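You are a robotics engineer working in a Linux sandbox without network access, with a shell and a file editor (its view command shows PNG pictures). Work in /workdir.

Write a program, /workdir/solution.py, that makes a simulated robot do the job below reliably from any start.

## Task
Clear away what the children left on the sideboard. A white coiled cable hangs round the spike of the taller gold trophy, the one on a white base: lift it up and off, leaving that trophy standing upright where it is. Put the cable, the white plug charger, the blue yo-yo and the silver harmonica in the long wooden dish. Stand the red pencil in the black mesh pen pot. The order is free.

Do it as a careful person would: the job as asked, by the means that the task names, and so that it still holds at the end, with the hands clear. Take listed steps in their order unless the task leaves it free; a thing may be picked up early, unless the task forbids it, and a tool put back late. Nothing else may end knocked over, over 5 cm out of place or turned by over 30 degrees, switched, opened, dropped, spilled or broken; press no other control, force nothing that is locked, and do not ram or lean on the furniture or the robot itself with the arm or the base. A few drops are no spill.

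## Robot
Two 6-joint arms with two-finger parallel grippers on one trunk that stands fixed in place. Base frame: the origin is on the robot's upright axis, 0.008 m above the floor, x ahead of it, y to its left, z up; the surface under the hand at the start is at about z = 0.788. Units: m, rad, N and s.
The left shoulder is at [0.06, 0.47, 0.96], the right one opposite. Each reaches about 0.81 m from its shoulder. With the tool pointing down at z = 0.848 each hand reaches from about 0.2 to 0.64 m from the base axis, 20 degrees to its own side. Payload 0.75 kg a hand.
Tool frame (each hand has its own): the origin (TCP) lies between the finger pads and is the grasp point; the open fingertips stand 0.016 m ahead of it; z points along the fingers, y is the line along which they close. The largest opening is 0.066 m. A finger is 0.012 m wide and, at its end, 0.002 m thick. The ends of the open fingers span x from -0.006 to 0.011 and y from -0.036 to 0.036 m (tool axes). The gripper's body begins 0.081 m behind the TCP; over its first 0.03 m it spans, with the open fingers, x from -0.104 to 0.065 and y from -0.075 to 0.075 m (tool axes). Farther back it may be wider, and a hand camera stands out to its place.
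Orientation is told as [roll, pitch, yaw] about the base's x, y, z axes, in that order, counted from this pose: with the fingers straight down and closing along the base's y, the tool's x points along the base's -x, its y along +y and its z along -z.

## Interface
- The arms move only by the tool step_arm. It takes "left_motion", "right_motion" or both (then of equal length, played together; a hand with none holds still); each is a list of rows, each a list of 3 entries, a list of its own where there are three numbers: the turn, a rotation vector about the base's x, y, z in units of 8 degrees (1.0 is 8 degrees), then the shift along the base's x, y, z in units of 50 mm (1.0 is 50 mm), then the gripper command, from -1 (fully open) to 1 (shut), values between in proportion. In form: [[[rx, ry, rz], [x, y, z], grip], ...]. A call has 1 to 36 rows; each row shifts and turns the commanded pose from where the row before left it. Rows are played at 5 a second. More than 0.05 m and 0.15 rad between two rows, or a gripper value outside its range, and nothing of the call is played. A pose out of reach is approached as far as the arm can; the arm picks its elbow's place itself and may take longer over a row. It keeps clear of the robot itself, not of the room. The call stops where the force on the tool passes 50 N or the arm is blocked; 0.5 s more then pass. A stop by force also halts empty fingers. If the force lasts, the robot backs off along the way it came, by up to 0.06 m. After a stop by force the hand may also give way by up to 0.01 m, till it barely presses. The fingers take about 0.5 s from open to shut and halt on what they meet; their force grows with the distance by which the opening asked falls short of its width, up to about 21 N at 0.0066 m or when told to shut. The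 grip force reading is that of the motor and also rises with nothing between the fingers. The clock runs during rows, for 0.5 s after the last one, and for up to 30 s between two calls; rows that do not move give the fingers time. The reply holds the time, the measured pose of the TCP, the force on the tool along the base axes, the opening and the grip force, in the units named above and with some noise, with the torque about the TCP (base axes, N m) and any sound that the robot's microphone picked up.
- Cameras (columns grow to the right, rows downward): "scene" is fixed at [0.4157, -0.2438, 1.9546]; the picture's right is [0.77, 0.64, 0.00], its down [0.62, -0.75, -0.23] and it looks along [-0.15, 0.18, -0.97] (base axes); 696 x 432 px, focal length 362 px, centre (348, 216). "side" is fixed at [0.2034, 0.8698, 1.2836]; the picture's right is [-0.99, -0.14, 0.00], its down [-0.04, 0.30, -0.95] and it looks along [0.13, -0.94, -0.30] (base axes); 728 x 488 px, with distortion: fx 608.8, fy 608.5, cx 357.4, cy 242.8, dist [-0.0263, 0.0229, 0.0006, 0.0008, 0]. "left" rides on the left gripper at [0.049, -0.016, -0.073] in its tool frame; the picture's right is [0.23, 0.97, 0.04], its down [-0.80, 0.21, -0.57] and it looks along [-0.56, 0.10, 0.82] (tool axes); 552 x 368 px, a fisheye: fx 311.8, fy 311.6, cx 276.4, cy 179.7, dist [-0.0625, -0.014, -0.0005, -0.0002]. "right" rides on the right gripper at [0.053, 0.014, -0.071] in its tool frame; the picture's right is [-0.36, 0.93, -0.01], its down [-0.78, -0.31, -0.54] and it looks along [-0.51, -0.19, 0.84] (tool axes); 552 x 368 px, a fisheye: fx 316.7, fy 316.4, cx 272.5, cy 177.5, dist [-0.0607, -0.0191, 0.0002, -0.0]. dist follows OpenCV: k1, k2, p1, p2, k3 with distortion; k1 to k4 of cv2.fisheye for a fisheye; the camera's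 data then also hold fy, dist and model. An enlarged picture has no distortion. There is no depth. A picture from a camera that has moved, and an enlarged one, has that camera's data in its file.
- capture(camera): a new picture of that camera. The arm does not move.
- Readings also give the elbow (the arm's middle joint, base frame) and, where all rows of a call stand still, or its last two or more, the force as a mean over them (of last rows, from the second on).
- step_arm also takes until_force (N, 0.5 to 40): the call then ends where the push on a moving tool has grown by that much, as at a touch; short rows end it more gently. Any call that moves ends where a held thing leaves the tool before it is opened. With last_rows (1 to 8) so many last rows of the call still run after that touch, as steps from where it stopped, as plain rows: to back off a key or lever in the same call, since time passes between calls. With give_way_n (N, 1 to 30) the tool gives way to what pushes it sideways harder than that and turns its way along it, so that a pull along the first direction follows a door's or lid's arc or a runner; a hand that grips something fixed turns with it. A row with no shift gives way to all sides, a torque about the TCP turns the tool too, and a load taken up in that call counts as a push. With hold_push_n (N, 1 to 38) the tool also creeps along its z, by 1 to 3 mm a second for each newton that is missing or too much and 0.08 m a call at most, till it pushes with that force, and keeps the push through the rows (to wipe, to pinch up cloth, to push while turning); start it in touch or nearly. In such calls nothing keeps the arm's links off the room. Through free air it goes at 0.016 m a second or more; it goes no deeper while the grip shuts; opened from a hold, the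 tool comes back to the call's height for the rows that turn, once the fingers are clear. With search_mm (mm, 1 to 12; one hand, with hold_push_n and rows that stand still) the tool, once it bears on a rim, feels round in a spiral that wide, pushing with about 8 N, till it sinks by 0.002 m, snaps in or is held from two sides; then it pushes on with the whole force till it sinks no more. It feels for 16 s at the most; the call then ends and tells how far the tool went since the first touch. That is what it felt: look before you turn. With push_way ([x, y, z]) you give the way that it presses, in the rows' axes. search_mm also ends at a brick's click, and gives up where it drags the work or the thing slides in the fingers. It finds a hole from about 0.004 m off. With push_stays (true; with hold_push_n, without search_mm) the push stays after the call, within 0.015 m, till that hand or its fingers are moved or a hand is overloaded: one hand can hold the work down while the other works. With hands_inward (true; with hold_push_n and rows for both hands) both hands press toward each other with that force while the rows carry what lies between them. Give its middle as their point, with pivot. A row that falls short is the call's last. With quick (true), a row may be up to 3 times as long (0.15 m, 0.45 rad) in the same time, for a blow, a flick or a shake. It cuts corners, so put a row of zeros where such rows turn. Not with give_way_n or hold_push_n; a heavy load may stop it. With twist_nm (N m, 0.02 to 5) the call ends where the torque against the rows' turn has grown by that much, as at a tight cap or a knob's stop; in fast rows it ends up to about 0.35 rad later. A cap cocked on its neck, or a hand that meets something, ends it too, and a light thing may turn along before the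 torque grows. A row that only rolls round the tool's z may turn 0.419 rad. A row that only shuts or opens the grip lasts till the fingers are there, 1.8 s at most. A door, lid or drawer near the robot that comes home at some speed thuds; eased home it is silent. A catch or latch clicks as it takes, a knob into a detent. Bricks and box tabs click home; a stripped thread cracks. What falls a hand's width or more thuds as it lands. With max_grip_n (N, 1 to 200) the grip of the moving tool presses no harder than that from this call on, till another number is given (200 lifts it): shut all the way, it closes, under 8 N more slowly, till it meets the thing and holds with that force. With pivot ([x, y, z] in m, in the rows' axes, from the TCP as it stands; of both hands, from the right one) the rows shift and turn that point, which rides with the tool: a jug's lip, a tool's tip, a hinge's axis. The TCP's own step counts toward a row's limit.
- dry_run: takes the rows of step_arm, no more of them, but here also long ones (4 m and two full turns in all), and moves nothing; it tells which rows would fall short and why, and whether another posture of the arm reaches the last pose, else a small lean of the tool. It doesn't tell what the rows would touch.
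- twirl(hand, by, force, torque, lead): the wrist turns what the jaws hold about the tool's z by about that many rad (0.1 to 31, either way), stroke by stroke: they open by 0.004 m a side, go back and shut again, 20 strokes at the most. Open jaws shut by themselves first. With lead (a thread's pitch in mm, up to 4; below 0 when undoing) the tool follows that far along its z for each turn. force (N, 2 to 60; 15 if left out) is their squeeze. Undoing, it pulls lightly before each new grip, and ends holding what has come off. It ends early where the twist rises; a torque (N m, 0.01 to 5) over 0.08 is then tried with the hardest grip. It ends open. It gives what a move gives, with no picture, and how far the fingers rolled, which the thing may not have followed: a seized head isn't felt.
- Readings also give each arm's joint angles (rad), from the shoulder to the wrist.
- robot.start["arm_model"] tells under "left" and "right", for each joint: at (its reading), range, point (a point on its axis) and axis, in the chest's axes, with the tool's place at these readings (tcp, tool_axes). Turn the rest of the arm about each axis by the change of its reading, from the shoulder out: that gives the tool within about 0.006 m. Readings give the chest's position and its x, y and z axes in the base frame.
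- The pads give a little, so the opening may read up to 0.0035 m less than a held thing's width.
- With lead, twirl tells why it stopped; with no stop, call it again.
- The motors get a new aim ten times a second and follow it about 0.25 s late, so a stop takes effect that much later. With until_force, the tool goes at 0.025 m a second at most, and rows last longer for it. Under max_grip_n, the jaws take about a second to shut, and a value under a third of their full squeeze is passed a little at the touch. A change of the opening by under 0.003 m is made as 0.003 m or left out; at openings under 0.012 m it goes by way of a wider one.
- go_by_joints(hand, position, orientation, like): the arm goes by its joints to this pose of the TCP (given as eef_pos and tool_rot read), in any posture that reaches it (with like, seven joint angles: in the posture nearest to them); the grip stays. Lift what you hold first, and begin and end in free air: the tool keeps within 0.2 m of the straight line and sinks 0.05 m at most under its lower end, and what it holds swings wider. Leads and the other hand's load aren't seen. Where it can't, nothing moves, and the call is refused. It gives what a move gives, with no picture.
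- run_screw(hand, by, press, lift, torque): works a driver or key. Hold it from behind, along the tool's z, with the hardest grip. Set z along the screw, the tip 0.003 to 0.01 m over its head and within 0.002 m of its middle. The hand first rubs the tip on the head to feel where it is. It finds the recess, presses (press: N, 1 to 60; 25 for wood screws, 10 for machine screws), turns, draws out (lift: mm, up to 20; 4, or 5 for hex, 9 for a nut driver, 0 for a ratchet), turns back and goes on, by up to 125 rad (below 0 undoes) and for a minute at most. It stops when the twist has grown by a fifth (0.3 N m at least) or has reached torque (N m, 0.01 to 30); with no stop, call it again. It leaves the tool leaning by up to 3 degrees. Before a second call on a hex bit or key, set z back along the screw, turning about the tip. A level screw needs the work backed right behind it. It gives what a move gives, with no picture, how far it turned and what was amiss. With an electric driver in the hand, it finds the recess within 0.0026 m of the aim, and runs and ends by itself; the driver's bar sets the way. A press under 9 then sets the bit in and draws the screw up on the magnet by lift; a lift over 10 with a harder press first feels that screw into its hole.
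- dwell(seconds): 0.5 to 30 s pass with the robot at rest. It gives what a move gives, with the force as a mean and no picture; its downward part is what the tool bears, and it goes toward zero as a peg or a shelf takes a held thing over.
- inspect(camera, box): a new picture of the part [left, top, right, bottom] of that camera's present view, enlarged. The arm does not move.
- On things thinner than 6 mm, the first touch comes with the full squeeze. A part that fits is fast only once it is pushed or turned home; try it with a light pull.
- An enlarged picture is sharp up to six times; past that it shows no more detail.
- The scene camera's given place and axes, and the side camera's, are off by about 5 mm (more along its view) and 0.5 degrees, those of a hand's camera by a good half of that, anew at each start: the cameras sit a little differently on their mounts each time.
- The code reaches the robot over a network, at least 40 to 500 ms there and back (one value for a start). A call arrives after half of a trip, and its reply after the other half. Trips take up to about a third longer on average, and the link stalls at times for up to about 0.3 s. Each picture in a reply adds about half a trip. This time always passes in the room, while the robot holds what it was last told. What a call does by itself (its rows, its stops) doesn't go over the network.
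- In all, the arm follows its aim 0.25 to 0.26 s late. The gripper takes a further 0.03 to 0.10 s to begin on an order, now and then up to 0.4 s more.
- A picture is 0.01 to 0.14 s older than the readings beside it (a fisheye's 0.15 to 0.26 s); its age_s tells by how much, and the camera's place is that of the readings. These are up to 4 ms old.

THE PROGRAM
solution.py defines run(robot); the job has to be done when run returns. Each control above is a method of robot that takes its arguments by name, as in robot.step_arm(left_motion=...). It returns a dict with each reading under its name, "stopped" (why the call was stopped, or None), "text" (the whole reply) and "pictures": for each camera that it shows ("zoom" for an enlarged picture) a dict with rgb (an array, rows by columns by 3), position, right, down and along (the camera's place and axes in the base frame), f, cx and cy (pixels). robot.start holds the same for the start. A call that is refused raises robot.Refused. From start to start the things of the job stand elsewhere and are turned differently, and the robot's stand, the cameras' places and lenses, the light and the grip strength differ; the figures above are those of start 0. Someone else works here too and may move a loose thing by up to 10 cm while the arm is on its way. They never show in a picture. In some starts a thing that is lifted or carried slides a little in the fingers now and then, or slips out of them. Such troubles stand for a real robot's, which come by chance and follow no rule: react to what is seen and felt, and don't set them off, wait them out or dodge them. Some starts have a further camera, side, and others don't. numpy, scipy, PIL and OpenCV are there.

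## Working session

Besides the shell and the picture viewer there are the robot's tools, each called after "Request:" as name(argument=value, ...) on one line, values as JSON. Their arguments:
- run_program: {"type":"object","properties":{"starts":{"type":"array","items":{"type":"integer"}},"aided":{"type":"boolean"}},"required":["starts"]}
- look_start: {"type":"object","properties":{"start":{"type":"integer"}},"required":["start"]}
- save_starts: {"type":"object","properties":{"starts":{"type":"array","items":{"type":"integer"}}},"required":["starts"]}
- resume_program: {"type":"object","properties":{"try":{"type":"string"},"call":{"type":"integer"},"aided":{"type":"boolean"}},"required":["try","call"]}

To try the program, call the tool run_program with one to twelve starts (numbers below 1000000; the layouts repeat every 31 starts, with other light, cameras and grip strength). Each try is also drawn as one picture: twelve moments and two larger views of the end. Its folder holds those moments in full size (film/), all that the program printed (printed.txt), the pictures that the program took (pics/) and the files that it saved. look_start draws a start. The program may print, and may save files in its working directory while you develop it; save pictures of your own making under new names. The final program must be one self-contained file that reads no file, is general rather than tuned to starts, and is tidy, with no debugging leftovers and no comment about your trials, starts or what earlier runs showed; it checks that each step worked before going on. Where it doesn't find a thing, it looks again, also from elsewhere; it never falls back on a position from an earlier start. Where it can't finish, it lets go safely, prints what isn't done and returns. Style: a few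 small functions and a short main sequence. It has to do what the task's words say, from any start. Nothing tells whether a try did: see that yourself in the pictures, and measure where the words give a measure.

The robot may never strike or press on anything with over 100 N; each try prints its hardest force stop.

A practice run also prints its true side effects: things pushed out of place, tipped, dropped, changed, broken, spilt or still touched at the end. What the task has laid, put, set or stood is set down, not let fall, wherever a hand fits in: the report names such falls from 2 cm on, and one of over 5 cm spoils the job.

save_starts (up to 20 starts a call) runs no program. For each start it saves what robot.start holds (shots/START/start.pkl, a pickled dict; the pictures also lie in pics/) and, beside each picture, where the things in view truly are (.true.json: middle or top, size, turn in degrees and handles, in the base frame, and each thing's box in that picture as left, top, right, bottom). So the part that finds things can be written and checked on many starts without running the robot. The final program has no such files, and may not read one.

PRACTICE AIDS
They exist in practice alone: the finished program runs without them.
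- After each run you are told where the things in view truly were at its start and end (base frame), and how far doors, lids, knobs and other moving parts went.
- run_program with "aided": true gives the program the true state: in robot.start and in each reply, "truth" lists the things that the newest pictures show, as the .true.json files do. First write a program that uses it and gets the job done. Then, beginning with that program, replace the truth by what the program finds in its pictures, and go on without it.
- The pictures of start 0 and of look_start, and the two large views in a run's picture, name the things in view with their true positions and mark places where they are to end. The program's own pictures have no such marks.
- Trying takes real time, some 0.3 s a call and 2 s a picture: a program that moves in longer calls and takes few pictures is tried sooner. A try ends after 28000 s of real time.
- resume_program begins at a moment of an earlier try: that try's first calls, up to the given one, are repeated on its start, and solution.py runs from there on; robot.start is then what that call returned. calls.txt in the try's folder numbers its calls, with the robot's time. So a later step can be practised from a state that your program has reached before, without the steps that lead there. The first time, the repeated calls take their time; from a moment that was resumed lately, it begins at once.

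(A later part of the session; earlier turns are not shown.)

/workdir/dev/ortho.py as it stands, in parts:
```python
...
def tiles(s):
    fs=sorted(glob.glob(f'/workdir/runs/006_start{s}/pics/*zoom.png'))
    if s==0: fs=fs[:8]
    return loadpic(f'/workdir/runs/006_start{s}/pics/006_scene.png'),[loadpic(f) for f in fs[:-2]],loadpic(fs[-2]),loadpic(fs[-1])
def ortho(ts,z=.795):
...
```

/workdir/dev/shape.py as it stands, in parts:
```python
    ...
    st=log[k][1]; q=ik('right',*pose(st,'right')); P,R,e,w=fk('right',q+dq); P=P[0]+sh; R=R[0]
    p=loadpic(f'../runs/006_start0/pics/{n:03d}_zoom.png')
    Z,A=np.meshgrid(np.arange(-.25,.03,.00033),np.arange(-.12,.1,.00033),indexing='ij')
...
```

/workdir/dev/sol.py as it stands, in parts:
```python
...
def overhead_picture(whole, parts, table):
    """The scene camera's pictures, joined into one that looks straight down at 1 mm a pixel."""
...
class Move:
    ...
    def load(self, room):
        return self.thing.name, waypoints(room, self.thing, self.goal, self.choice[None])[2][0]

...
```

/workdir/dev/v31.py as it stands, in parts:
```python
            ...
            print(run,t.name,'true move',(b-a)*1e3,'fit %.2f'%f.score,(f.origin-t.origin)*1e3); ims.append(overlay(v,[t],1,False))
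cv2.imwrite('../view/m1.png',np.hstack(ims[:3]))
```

```bash
cd /workdir/dev; cat > v32.py <<'E'
# unaided runs: overhead pictures from pics/.  v32.py end PREFIX | v32.py all RUN...
import sys,glob,json,cv2,numpy as np,sol
def pic(f):
    p=json.load(open(f[:-3]+'json')); p['rgb']=cv2.imread(f); return p
def surveys(run):
    F=sorted(glob.glob(f'/workdir/runs/{run}/pics/*.png')); out=[]
    for i,f in enumerate(F):
        if f.endswith('scene.png'):
            j=i+1
            while j<len(F) and F[j].endswith('zoom.png'): j+=1
            if j>i+1: out.append(F[i:j])
    return out
def top(fs,label,k):
    o=sol.overhead_picture(pic(fs[0]),[pic(f) for f in fs[1:]],.795)['rgb'][190:760,270:1230]
    o=cv2.resize(o,None,fx=k,fy=k,interpolation=cv2.INTER_AREA); cv2.putText(o,label,(4,14),0,.5,(0,255,255),1); return o
def grid(ims,n):
    ims=ims+[np.zeros_like(ims[0])]*(-len(ims)%n); return np.vstack([np.hstack(ims[i:i+n]) for i in range(0,len(ims),n)])
if sys.argv[1]=='end':
    R=sorted((p.split('/')[-1] for p in glob.glob(f'/workdir/runs/{sys.argv[2]}*')),key=lambda r:int(r[9:]))
    print({r[9:]:len(surveys(r))-2 for r in R})
    cv2.imwrite('../view/m1.png',grid([top(surveys(r)[-1],r,.62) for r in R],3))
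else:
    cv2.imwrite('../view/m1.png',grid([top(s,r[9:]+' '+s[0].split('/')[-1][:3],.4) for r in sys.argv[2:] for s in surveys(r)[1:]],5))
E
cat ../runs/018_start68215/pics/353_zoom.json | head -c 500; python3 v32.py end 018
```

```text
{"position": [0.2206, 0.019, 2.0062], "right": [-0.0088, -1.0, 0.0], "down": [-0.9809, 0.0086, -0.1943], "along": [0.1943, -0.0017, -0.9809], "f": 1503.9, "cx": 28.4, "cy": 58.4, "age_s": 0.044}{'40301': 7, '43402': 7, '46504': 6, '49605': 6, '52707': 7, '55808': 6, '58912': 6, '62013': 6, '65114': 7, '68215': 9, '71316': 6, '74419': 8}
```

View /workdir/view/m1.png

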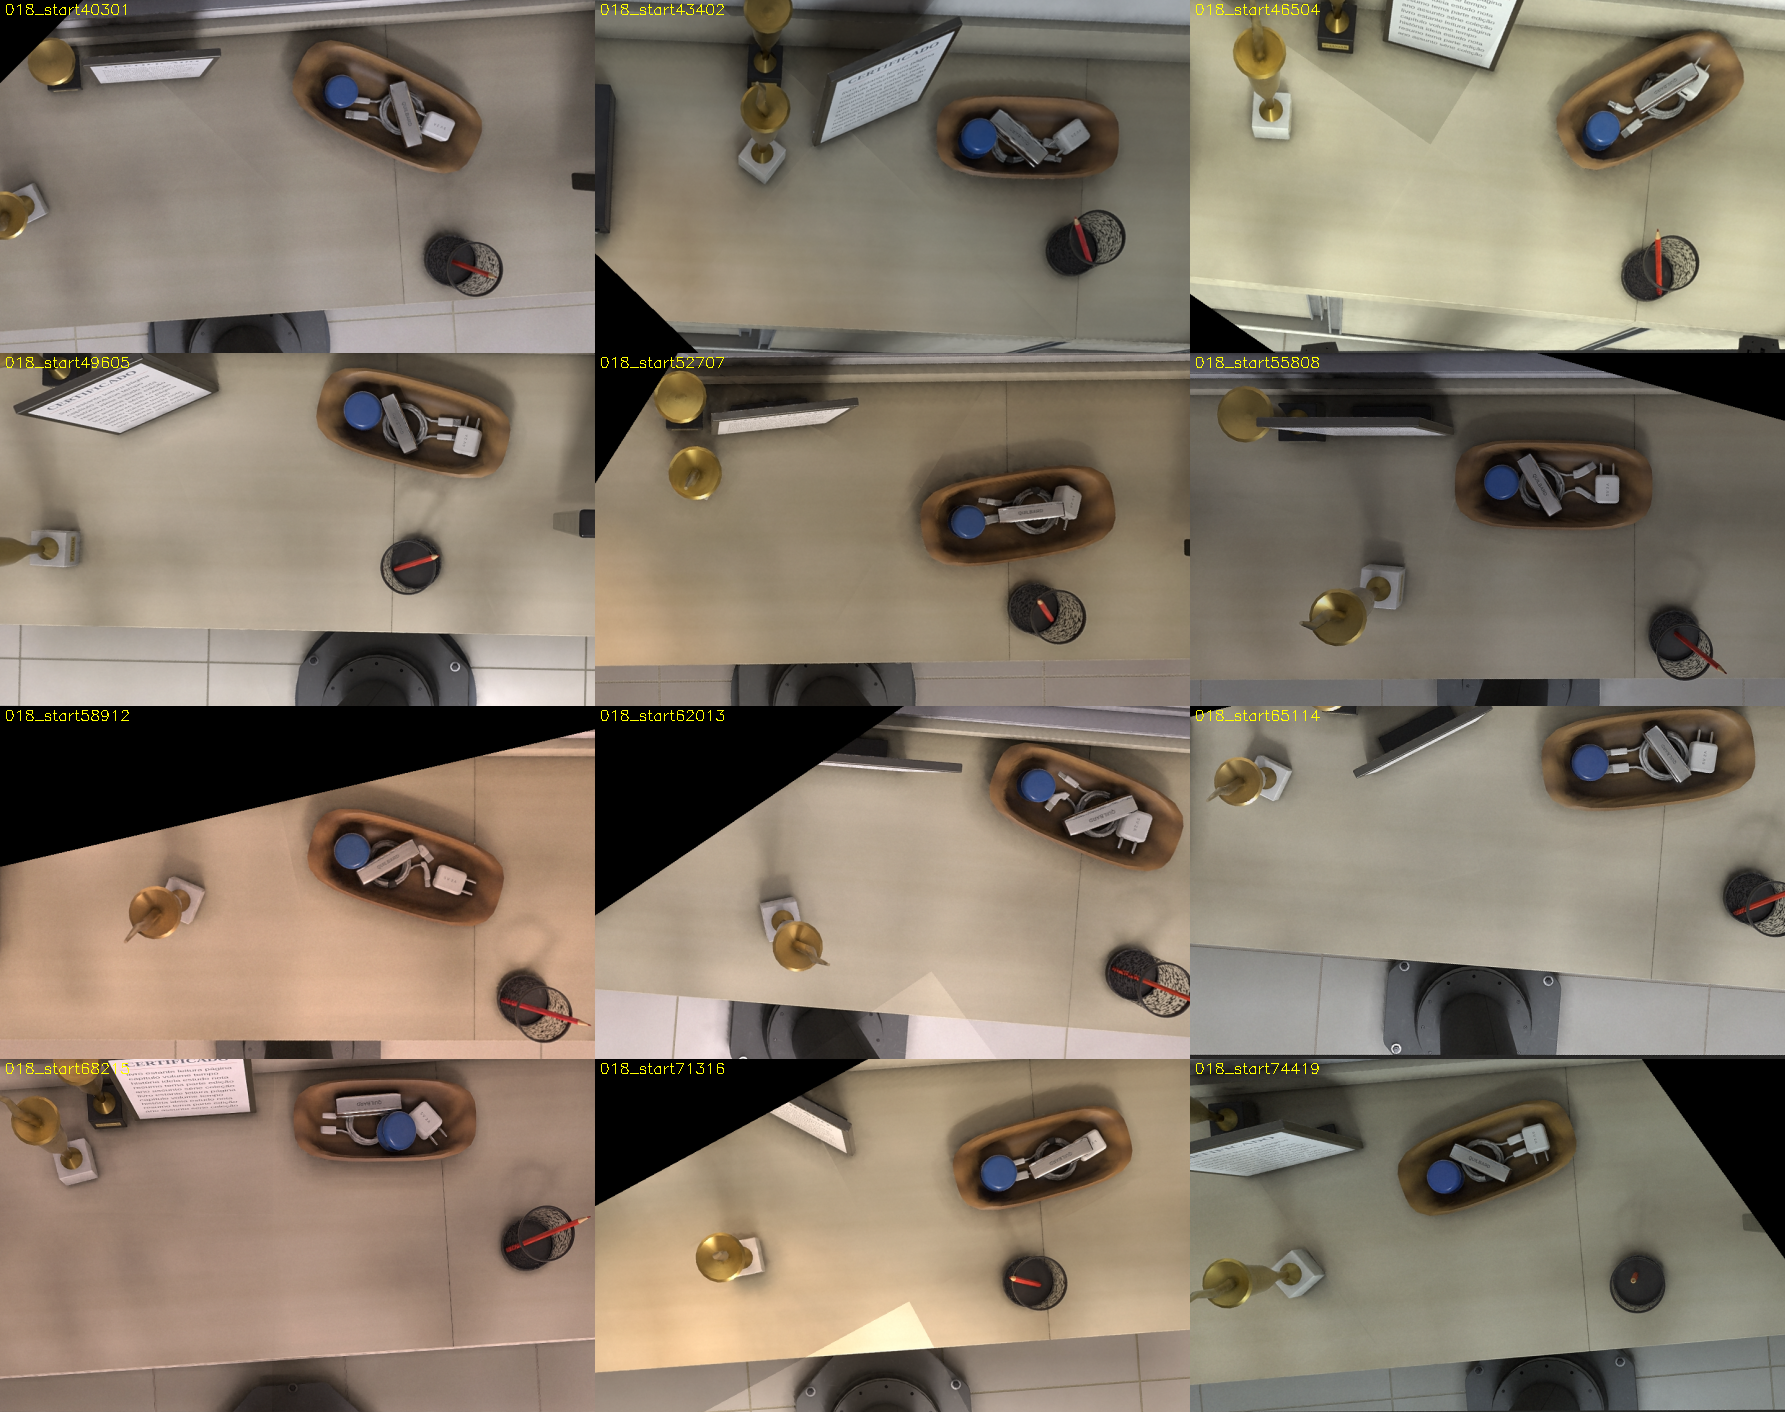

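```bash
cd /workdir; ls; ls dev; wc -l solution.py; cmp solution.py dev/final_v1.py && echo same; cat dev/v32.py
```

```text
dev
pics
runs
shots
solution.py
src
start0
view
both.sh
build.sh
calib.py
calib2.py
camerr.py
camerr2.py
common.py
draw.py
e20.py
e21.py
e22.py
e23.py
e24.py
e25.py
e26.py
e27.py
e28.py
e29.py
e30.py
e31.py
e32.py
e33.py
e34.py
e35.py
e36.py
fails.py
final_v1.py
fric.py
fric2.py
fric3.py
indish.py
kin.py
logs.py
mkrooms.py
mont.py
ortho.py
probe_grip.py
shape.py
smoke.py
sol.py
sub.py
summ.py
t1.py
t10.py
t11.py
t12.py
t13.py
t14.py
t2.py
t20.py
t21.py
t22.py
t23.py
t24.py
t25.py
t26.py
t27.py
t28.py
t29.py
t3.py
t30.py
t31.py
t32.py
t33.py
t34.py
t35.py
t36.py
t37.py
t38.py
t39.py
t4.py
t40.py
t41.py
t42.py
t43.py
t44.py
t45.py
t46.py
t47.py
t5.py
t6.py
t7.py
t8.py
t9.py
timeline.py
tr.py
track.py
v20.py
v23.py
v24.py
v25.py
v26.py
v27.py
v28.py
v29.py
v30.py
v31.py
v32.py
vcable.py
vdish.py
vheld.py
vlift.py
vpen.py
why.py
1399 solution.py
same
# unaided runs: overhead pictures from pics/.  v32.py end PREFIX | v32.py all RUN...
import sys,glob,json,cv2,numpy as np,sol
def pic(f):
    p=json.load(open(f[:-3]+'json')); p['rgb']=cv2.imread(f); return p
def surveys(run):
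    F=sorted(glob.glob(f'/workdir/runs/{run}/pics/*.png')); out=[]
    for i,f in enumerate(F):
        if f.endswith('scene.png'):
            j=i+1
            while j<len(F) and F[j].endswith('zoom.png'): j+=1
            if j>i+1: out.append(F[i:j])
    return out
def top(fs,label,k):
    o=sol.overhead_picture(pic(fs[0]),[pic(f) for f in fs[1:]],.795)['rgb'][190:760,270:1230]
    o=cv2.resize(o,None,fx=k,fy=k,interpolation=cv2.INTER_AREA); cv2.putText(o,label,(4,14),0,.5,(0,255,255),1); return o
def grid(ims,n):
    ims=ims+[np.zeros_like(ims[0])]*(-len(ims)%n); return np.vstack([np.hstack(ims[i:i+n]) for i in range(0,len(ims),n)])
if sys.argv[1]=='end':
    R=sorted((p.split('/')[-1] for p in glob.glob(f'/workdir/runs/{sys.argv[2]}*')),key=lambda r:int(r[9:]))
    print({r[9:]:len(surveys(r))-2 for r in R})
    cv2.imwrite('../view/m1.png',grid([top(surveys(r)[-1],r,.62) for r in R],3))
else:
    cv2.imwrite('../view/m1.png',grid([top(s,r[9:]+' '+s[0].split('/')[-1][:3],.4) for r in sys.argv[2:] for s in surveys(r)[1:]],5))
```

```bash
cd /workdir; cat src/h_main.py
```

```text
# ---------------------------------------------------------------- Doing the job

def study_trophy(room, arm):
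    """Look at the trophy from several sides, to learn how high and how askew the coil hangs. True if it is seen."""
    cable, trophy = room.things["cable"], room.things["trophy"]
    close = look_at(room, arm, cable.origin + MM * loop(WHITE, 40, 40, 15, count=6)[:, :3], 3, 0.15, 0.26)
    views = [room.view.uncovered(), *close]
    cable.pose[3:5] = 0  # from above alone, a tilt can't be told from its opposite
    cable = fit(cable, views, shift=4 * MM, lift=7 * MM, tilt=0.4, tries=9000)
    room.things["cable"] = aim_plugs(cable, views, either_way_up=False)
    trophy.pose[6] = np.clip((cable.origin[2] - room.table) / CUP_HEIGHT, 0.94, 1.06)  # the coil rests on the cup
    room.things["trophy"] = fit(trophy, views, shift=8 * MM, yaw=0.6, scale=0, tries=2000)
    return any(contrast(cable.shape, cable.pose[None], view, 2.2 * MM)[0] > SEEN - 0.1 for view in close)


def look_for(room, arms, name):
    """Search with the hand cameras, above all where the thing is thought to be and where tall things may hide it."""
    points = room.table_points()[::40]
    points = points[abs(points[:, 1]) < 0.45]
    hidden = points[room.view.look_up(room.view.hidden, points) > 0]
    supposed, views = [thing for thing in room.things.values() if thing.name == name], []
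    for arm in arms:
        targets = [RANDOM.permutation(part)[:20] for part in (points, hidden)] + [each.origin for each in supposed] * 8
        views += look_at(room, arm, np.vstack(targets), 3, 0.22, 0.35)
        park(room, arm)
    room.recognise(name, views, supposed)


def is_in_place(room, move):
    """Look at the thing from close by and correct its place. False if it isn't where it was expected."""
    if room.hangs(move.thing):
        return room.still_there("trophy", move.arm)
    seen = fit(move.thing, [move.arm.look(room)], scale=0.005)
    if seen.score < SEEN - 0.07 or length(seen.origin - move.thing.origin) > 0.014:
        room.missed(move.thing)
        return False
    move.thing = seen
    return True


def pick_up(room, move):
    """Grip the thing and lift it. True if the hand then holds it."""
    arm = move.arm
    arm.grip(WIDEST)
    if not travel(room, arm, arm.joints_for(*move.poses(room)[HOVER])) or not is_in_place(room, move):
        return False
    poses, opening = move.poses(room), jaws(move.thing, SPARE, move.choice[HEADING])
    arm.grip(opening)
    if arm.slide(*poses[GRIPPED], stages=4, touching=True):
        arm.grip(0)
        if arm.holds and arm.width > 0.25 * move.thing.shape.width:
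            arm.slide(*poses[FREED])
            arm.slide(*poses[LIFTED], stages=3 if room.hangs(move.thing) else 1)
            return arm.holds
    arm.grip(opening)
    arm.slide(*poses[HOVER])
    return False


def hangs_straight(room, move):
    """Whether the held pencil sits in the fingers as it was gripped. If it has swivelled, the move is corrected."""
    view, swivels = room.scene_view(False, move.arm), np.linspace(-0.9, 0.9, 37)
    grips, axes = hold_on(move.thing, *(move.choice[GRIP] + np.outer(swivels, np.arange(GRIP.stop) == LEAN)).T)
    shaft = vectors(np.linspace(-0.063, 0.063, 22), 0, 3.5 * MM)
    shafts = placed((shaft - grips[:, None]) @ axes, *move.arm.tool(move.arm.joints))
    red = np.argwhere(view.tints[RED][::2, ::2] > 0.75)[:, ::-1] * 2
    gaps = np.minimum(length(view.pixels(shafts)[:, :, None] - red), 25)
    unexplained = gaps.min(axis=1).sum(axis=1) / max((gaps.min(axis=(0, 1)) < 25).sum(), 30)
    unseen = (gaps.min(axis=2, initial=25) * (1 - view.look_up(view.hidden, shafts))).mean(axis=1)
    swivel = swivels[np.argmin(unexplained + unseen + 3 * abs(swivels))]
    if abs(swivel) > 0.12:
        move.choice[LEAN] += swivel
    return abs(swivel) <= 0.12


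def let_go(arm, place, axes):
    arm.grip(arm.width + SPARE)
    arm.slide(place, axes)


def leave(room, move):
    """Lower the held thing onto whatever is below it, and let go."""
    (place, axes), (name, corners) = move.arm.tool(move.arm.joints), move.load(room)
    places = place - np.arange(0, 0.5, 2 * MM)[:, None] * UP
    corners = placed(corners, places, axes)
    free = np.minimum(room.distance(corners, name), corners[..., 2] - room.table).min(axis=1) > 3 * MM
    move.arm.slide(places[free.argmin()], axes, stages=6, touching=True)
    let_go(move.arm, place, axes)


def set_down(room, move):
    """Carry the held thing to its place, lower it and let go. If the place is no longer good, choose anew."""
    arm = move.arm
    for attempt in range(5):
        poses = move.poses(room)
        arrived = travel(room, arm, arm.joints_for(*poses[ABOVE]), move.load(room))
        ready = arrived and (move.goal == "table" or room.still_there(move.goal, arm))
        if ready and (move.goal != "pen pot" or hangs_straight(room, move)):
            arm.slide(*poses[SET_DOWN], stages=4, touching=True)
            if arm.holds and length(arm.place - poses[SET_DOWN][0]) < 0.015:
                let_go(arm, *poses[WITHDRAWN])
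                room.things[move.thing.name] = move.result(room)
                return True
            arm.slide(*poses[ABOVE])
        if not arm.holds:
            return False
        move = attempt < 2 and best_move(room, [arm], move.thing, move) or plan(room, arm, move.thing, "table", move)
        if move.cost > WORKABLE:
            break
    leave(room, move)
    return False


def next_move(room, arms, name, setbacks):
    """Find the thing and its goal, from elsewhere if need be, and plan a move: a tighter one after setbacks."""
    for needed in (name, JOBS[name]):
        if needed not in room.things or needed == name and setbacks >= 2:
            look_for(room, arms, needed)
        if needed not in room.things:
            return None
    if room.hangs(room.things[name]) and not study_trophy(room, arms[0]):
        room.missed(room.things[name])
        return None
    return best_move(room, arms, room.things[name], limit=WORKABLE + 3 * setbacks)


def carry_out(room, arms, move):
    """Make the move, with the other arm out of the way. True if the thing was set down."""
    for arm in arms:
        if arm is not move.arm:
            park(room, arm)
    done = pick_up(room, move) and set_down(room, move)
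    if done and move.thing.name == "cable":
        room.may_hang = False
    return done


def clear_away(room, arms):
    """Move one thing at a time and see where it lies afterwards. A thing that gives trouble waits for the others."""
    setbacks = dict.fromkeys(JOBS, 0.0)
    while waiting := [name for name in JOBS if not room.is_done(name) and setbacks[name] < 8]:
        name = min(waiting, key=lambda each: setbacks[each] // 3)
        move = next_move(room, arms, name, setbacks[name])
        setbacks[name] += 0.3 if move and carry_out(room, arms, move) else 1
        for arm in arms:
            park(room, arm)
        room.survey()


def run(robot):
    room, arms = Room(robot), [Arm(robot, "left"), Arm(robot, "right")]
    for arm in arms:
        arm.fold()
    if any(calibrate(room, arms) for _ in range(3)):
        clear_away(room, arms)
    for name, goal in JOBS.items():
        if not room.is_done(name):
            print(f"Not done: the {name} is not in the {goal}.")
```

```bash
cd /workdir; cat src/g_plan.py
```

```text
# ---------------------------------------------------------------- Planning a move

# A move is chosen as a row of numbers, each within plus or minus its limit. Its price is the cost of going that far.
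LIMITS, PRICES = np.array([
    (7, 0), (1, 1), (1.05, 1), (0.3, 1.5), (1, 1),  # the grip: heading, where along, lean, cant, height
    (0.4, 0.5), (0.4, 0.5), (0.5, 0.3), (0.05, 1), (0.05, 1),  # the lift: three turns, shifts along x and y
    (1, 0), (1, 0), (1, 0), (0.25, 1), (0.25, 1), (7, 0),  # the new place: two coordinates, extra height, three turns
]).T
GRIP, LIFT, PUT = slice(0, 5), slice(5, 10), slice(10, 16)
HEADING, ALONG, LEAN, CANT, EXTRA_HEIGHT, YAW = 0, 1, 2, 3, 12, 15
HOVER, GRIPPED, FREED, LIFTED, ABOVE, SET_DOWN, WITHDRAWN = range(7)
FLOORS = {"table": 0.0, "dish": 0.009, "pen pot": 0.002}
SLOTS = {"cable": -0.01, "yo-yo": 0.08, "charger": -0.09, "harmonica": -0.01}  # places along the dish
THIN = {"pencil": (-1.5 * MM, 0.85, 0.4), "cable": (1.5 * MM, 0.75, 0.6)}  # the tips' height; shares of lean and cant
SPARE = 0.014  # by how much the jaws open wider than the thing
WORKABLE = 24  # the highest cost of a move that is made at once


def jaws(thing, spare, heading):
    """The opening that leaves this much to spare round a thing. Only the charger may be taken from any side."""
    _, half_length, half_width, corner, *_ = thing.shape.blocks[0]
    askew = 2 * (corner + (half_length - corner) * abs(np.sin(heading)) + (half_width - corner) * abs(np.cos(heading)))
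    return np.minimum(np.where(thing.name == "charger", askew, thing.shape.width) * thing.scale + spare, WIDEST)


def hold_on(thing, heading, along, lean, cant, height):
    """The TCP's place and axes for a grip, in the thing's own axes."""
    _, half_length, half_width, *_, top, _ = thing.shape.blocks[0] * thing.scale
    lowest, leaning, canting = THIN.get(thing.name, (4 * MM, 1, 1))
    if thing.name == "charger":  # by its ends it is taken above the pins
        lowest = np.where(abs(np.sin(heading)) > 0.8, thing.shape.blocks[1][5] * thing.scale + MM, lowest)
        along = along * excess(1 - 3 * abs(np.sin(heading)))
    elif thing.shape.attitudes is OBLONG:
        heading = np.pi * np.round(heading / np.pi)
    if thing.name == "cable":
        contact = turn("z", heading)[:, :, 1] * np.copysign(0.03 * thing.scale, along)[:, None] + UP * top / 2
    else:
        contact = vectors(along * excess(half_length, half_width + 0.3 * excess(half_length, 0.03)), 0,
                          top / 2 + 0.25 * abs(height) * excess(top, 0.008 + excess(lowest, 4 * MM)))
    axes = turn("zxy", heading, cant * canting, np.pi - lean * leaning)
    ahead = axes[:, :, 2]
    corner = abs(axes[:, 2, 0]) * 5.5 * MM + abs(axes[:, 2, 1]) * jaws(thing, 0.008, heading) / 2
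    depth = (top / 2 - lowest - corner)[:, None]  # how far below the contact the tips may go
    tips = contact + ahead * np.clip(depth / -ahead[:, 2:], 0, 0.018) + UP * excess(-depth)
    if thing.name == "cable":  # leaning fingers pinch the top of the coil, short of the tips
        tips += 7 * MM * ahead * [1, 1, 0]
    return tips - axes @ FINGERTIPS, axes


def lifted(room, thing, tilt_x, tilt_y, spin, x, y):
    """Two poses of the thing on its way up. The hanging cable is centred on the spike and raised past its tip."""
    if not room.hangs(thing):
        return [(thing.origin + vectors(x, y, z), turn("xyz", *share * np.array([tilt_x, tilt_y, spin])) @ thing.axes)
                for z, share in ((0.016, 0.15), (0.06, 0.7))]
    trophy = room.things["trophy"]
    over_tip = SPIKE_HEIGHT * trophy.scale + 0.022 + 0.035 * np.hypot(tilt_x, tilt_y)
    return [(trophy.origin + UP * (CUP_HEIGHT * trophy.scale + 0.025), turn("xyz", *thing.pose[3:6] * [0.6, 0.6, 1])),
            (trophy.origin + UP * over_tip[:, None], turn("xyz", tilt_x, tilt_y, thing.pose[5] + spin))]


def laid(room, thing, goal, along, u, v, extra, tilt_x, tilt_y, yaw):
    """The thing's origin and axes when it is let go. In the pen pot the end that is held is up."""
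    axes = turn("xyzy", tilt_x, tilt_y, yaw, np.copysign(np.pi / 2 * (goal == "pen pot"), -along))
    if goal == "table":
        y = 0.35 * v
        spot = vectors(room.edge[0] + room.edge[1] * y + 0.19 + 0.14 * u, y, room.table)
    else:
        reach = (0.11, 0.04) if goal == "dish" else (0.005, 0.005)
        spot = placed(vectors(u * reach[0], v * reach[1], 0), room.things[goal].origin, room.things[goal].axes)
    bottom = (axes[:, 2] @ np.vstack([*thing.hulls()]).T).min(axis=1)
    return spot + UP * (FLOORS[goal] + 3 * MM + 0.035 * excess(extra) - bottom)[:, None], axes


def waypoints(room, thing, goal, choices):
    """For each choice, the TCP's places and axes from HOVER to WITHDRAWN, and the thing's corners in tool axes."""
    hold, hold_axes = hold_on(thing, *choices[:, GRIP].T)
    before, after = (thing.origin, thing.axes), laid(room, thing, goal, choices[:, ALONG], *choices[:, PUT].T)
    above = after[0] + UP * {"table": 0.04, "dish": 0.06, "pen pot": 0.115}[goal], after[1]
    poses = [before, before, *lifted(room, thing, *choices[:, LIFT].T), above, after, after]
    places = np.stack([origin + (axes @ hold[:, :, None])[:, :, 0] for origin, axes in poses], axis=1)
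    tools = np.stack([axes @ hold_axes for _, axes in poses], axis=1)
    places[:, [HOVER, WITHDRAWN]] += 0.06 * unit(0.5 * UP - tools[..., 2][:, [HOVER, WITHDRAWN]])
    return places, tools, (np.vstack([*thing.hulls()]) - hold[:, None]) @ hold_axes


def grip_cost(thing, choices):
    """The cost of grips that tend to fail."""
    sine = np.sin(choices[:, HEADING])
    if thing.name == "cable":  # where the plugs leave the coil, a finger would land on their leads
        return 15 * excess(-sine * np.sign(choices[:, ALONG]), 0.6)
    if thing.name == "charger":  # held near its corners, or canted on its ends, it is squeezed out
        askew = np.interp(abs(sine), [0.1, 0.45, 0.6, 0.9, 0.985, 1], [0, 3, 40, 40, 5, 4])
        return askew + 220 * (sine * choices[:, CANT]) ** 2
    return 0


def dish_cost(room, thing, corners):
    """The cost of places in the dish for being off the thing's slot, crosswise or near the rim."""
    dish = room.things["dish"]
    slot = dish.origin + dish.axes[:, 0] * np.sign(dish.axes[1, 0]) * dish.scale * SLOTS[thing.name]
    if thing.name == "harmonica" and room.is_done("cable"):  # the floor is full, so it goes on top of the coil
        slot = room.things["cable"].origin
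    off_slot = length(((corners.min(axis=1) + corners.max(axis=1)) / 2 - slot)[:, :2])
    across = np.ptp(corners @ dish.axes[:, 1], axis=1)
    return 80 * off_slot + 300 * excess(across, 0.09) + 20 * excess(room.in_dish(corners).max(axis=1), 0.75)


def table_cost(room, thing, corners, yaw):
    """The cost of places on the sideboard for being near its edge, or unhandy for the right arm."""
    way = (corners.mean(axis=1) - SHOULDERS["right"])[:, :2]
    crosswise = np.sin(yaw - np.arctan2(way[:, 1], way[:, 0])) ** 2 * (thing.shape.attitudes is OBLONG)
    return 300 * excess(0.04 - room.depth(corners).min(axis=1)) + 25 * excess(length(way), 0.45) + 2 * crosswise


def awkwardness(room, arm, thing, goal, choices, first):
    """The cost of moves, from the given waypoint on, for being out of reach, for a poor grip and for a poor place."""
    places, tools, corners = waypoints(room, thing, goal, choices)
    joints = arm.joints_for(places, tools)
    jumps = excess(abs(np.diff(joints, axis=1)), 0.9).sum(axis=2) * (np.arange(WITHDRAWN) != LIFTED)
    used = abs(choices / LIMITS) * (np.arange(len(LIMITS)) >= (0 if first == HOVER else PUT.start))
    cost = 1000 * np.hstack([strain(joints, 0.03)[:, first:], jumps[:, first:], excess(used, 1)]).sum(axis=1)
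    cost += used ** 2 @ PRICES + grip_cost(thing, choices) * (first == HOVER)
    cost += (1 + tools[:, [HOVER, ABOVE], 2] @ arm.mount[1][:, 2]).sum(axis=1)  # the camera should look down
    cost += (excess(0.85 - joints[:, [GRIPPED, SET_DOWN], 2]) ** 2).sum(axis=1) / 0.09  # a straight arm is unsteady
    cost += (6 if thing.name == "harmonica" else 20) * excess(choices[:, EXTRA_HEIGHT])
    cost += 0.1 * abs(joints[:, ABOVE] - joints[:, LIFTED])[:, 3:].sum(axis=1)
    lying = placed(corners, places[:, SET_DOWN], tools[:, SET_DOWN])
    if goal == "dish":
        cost += dish_cost(room, thing, lying)
    if goal == "table":
        cost += table_cost(room, thing, lying, choices[:, YAW])
    return cost


def tightness(room, arm, thing, goal, choices, first):
    """The cost of moves, from the given waypoint on, for coming close to things."""
    places, tools, corners = waypoints(room, thing, goal, choices)
    stops = np.array([0, 0.5, 0.8, 1, 2, 2.4, 2.7, 3, 4, 4.4, 4.7, 5, 5.3, 6])  # at and between the waypoints
    spares = np.select([stops == HOVER, (stops > GRIPPED) & (stops < SET_DOWN)], [WIDEST, 0], SPARE)
    joints = excess(1 - abs(stops[:, None] - np.arange(7))) @ arm.joints_for(places, tools)
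    gaps = arm.gaps(room, joints, jaws(thing, spares, choices[:, [HEADING]]), thing.name)
    fingers, body = gaps[..., :2 * len(FINGER)].min(axis=-1), gaps[..., 2 * len(FINGER):].min(axis=-1)
    carrying = joints[:, (stops >= FREED) & (stops <= SET_DOWN)]
    load = room.distance(placed(corners[:, None], *arm.tool(carrying)), thing.name).min(axis=2)
    rising, sinking = (half.min(axis=1) for half in np.hsplit(load, 2))
    cost = 10 * excess(1 - sinking / MM) + 2 * np.exp(-excess(sinking) / (3 * MM))
    if first == HOVER and not room.hangs(thing):
        cost += 3 * excess(1 - rising / 0.012)
    if goal == "table":
        cost += 12 * excess(1 - load[:, -1] / 0.04) ** 2
    for part in [stops >= ABOVE] + [stops <= LIFTED] * (first == HOVER):
        for gap, least in ((fingers[:, part].min(axis=1) / MM, 1.5), (body[:, part].min(axis=1) / MM, 6)):
            cost += 3 * excess(least - gap) + 2 * np.exp(-excess(gap, least) / (2 * least))
    return cost


@dataclass
class Move:
    """How an arm is to take a thing and put it in or on the goal."""
    arm: Arm
    thing: Thing
    goal: str
    choice: np.ndarray
    cost: float

    def poses(self, room):
        places, tools, _ = waypoints(room, self.thing, self.goal, self.choice[None])
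        return list(zip(places[0], tools[0]))

    def load(self, room):
        return self.thing.name, waypoints(room, self.thing, self.goal, self.choice[None])[2][0]

    def result(self, room):
        """The thing as it will lie."""
        if self.goal == "pen pot":
            return Thing("pencil", STANDING_PENCIL, room.things["pen pot"].pose)
        (x, y, _), = laid(room, self.thing, self.goal, *self.choice[np.r_[ALONG, PUT], None])[0]
        pose = np.array([x, y, room.table + FLOORS[self.goal], 0, 0, self.choice[YAW], self.thing.scale])
        return replace(self.thing, pose=pose)


def plan(room, arm, thing, goal, held=None):
    """The best move that can be found. If the thing is already held by a move, its grip is kept."""
    def cost(choices):
        return sum(part(room, arm, thing, goal, choices, first) for part in (awkwardness, tightness))

    first = ABOVE if held else HOVER
    spread = np.array([0.5, 0.4, 0.3, 0.1, 0.4, 0.15, 0.15, 0.15, 0.012, 0.012, 0.25, 0.25, 0.2, 0.08, 0.08, 0.5])
    seeds = RANDOM.uniform(-1, 1, (24000, len(LIMITS))) * np.minimum(LIMITS, 6.3 * spread)
    if held:
        seeds[:, :PUT.start], spread[:PUT.start] = held.choice[:PUT.start], 0
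    awkward = excess(awkwardness(room, arm, thing, goal, seeds, first), 12)
    seeds, rounds = seeds[np.argsort(awkward)[:500]], 35 if awkward.min() < 500 else 1
    for _ in range(3):
        choice, least = search(cost, seeds, spread, rounds, 20, 160, 0.15)
        if not 9 < least < 100:  # good enough, or hopeless
            break
        seeds = np.vstack([choice, RANDOM.permutation(seeds)[::2]])
    return Move(arm, thing, goal, choice, least)


def best_move(room, arms, thing, held=None, limit=WORKABLE):
    """A move that takes a thing to its goal or else to where the right arm can go on. None if there is none."""
    def cheapest(goal):
        return min((plan(room, arm, thing, goal, held) for arm in arms), key=lambda move: move.cost)

    # The grip that takes the cable off the trophy is too flat for the dish, so it is laid aside and gripped anew.
    moves = [] if room.hangs(thing) else [cheapest(JOBS[thing.name])]
    detour = 6 if thing.origin[1] > 0 else 18
    if not moves or moves[0].cost > detour + 4:
        moves.append(cheapest("table"))
    return min((move for move in moves if move.cost < limit),
               key=lambda move: move.cost + detour * (move.goal == "table"), default=None)
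```

```bash
cd /workdir/dev && python3 v32.py all 018_start68215 018_start74419 018_start43402 && python3 -c "
import cv2; print(cv2.imread('../view/m1.png').shape)"
```

```text
(1368, 1920, 3)
```

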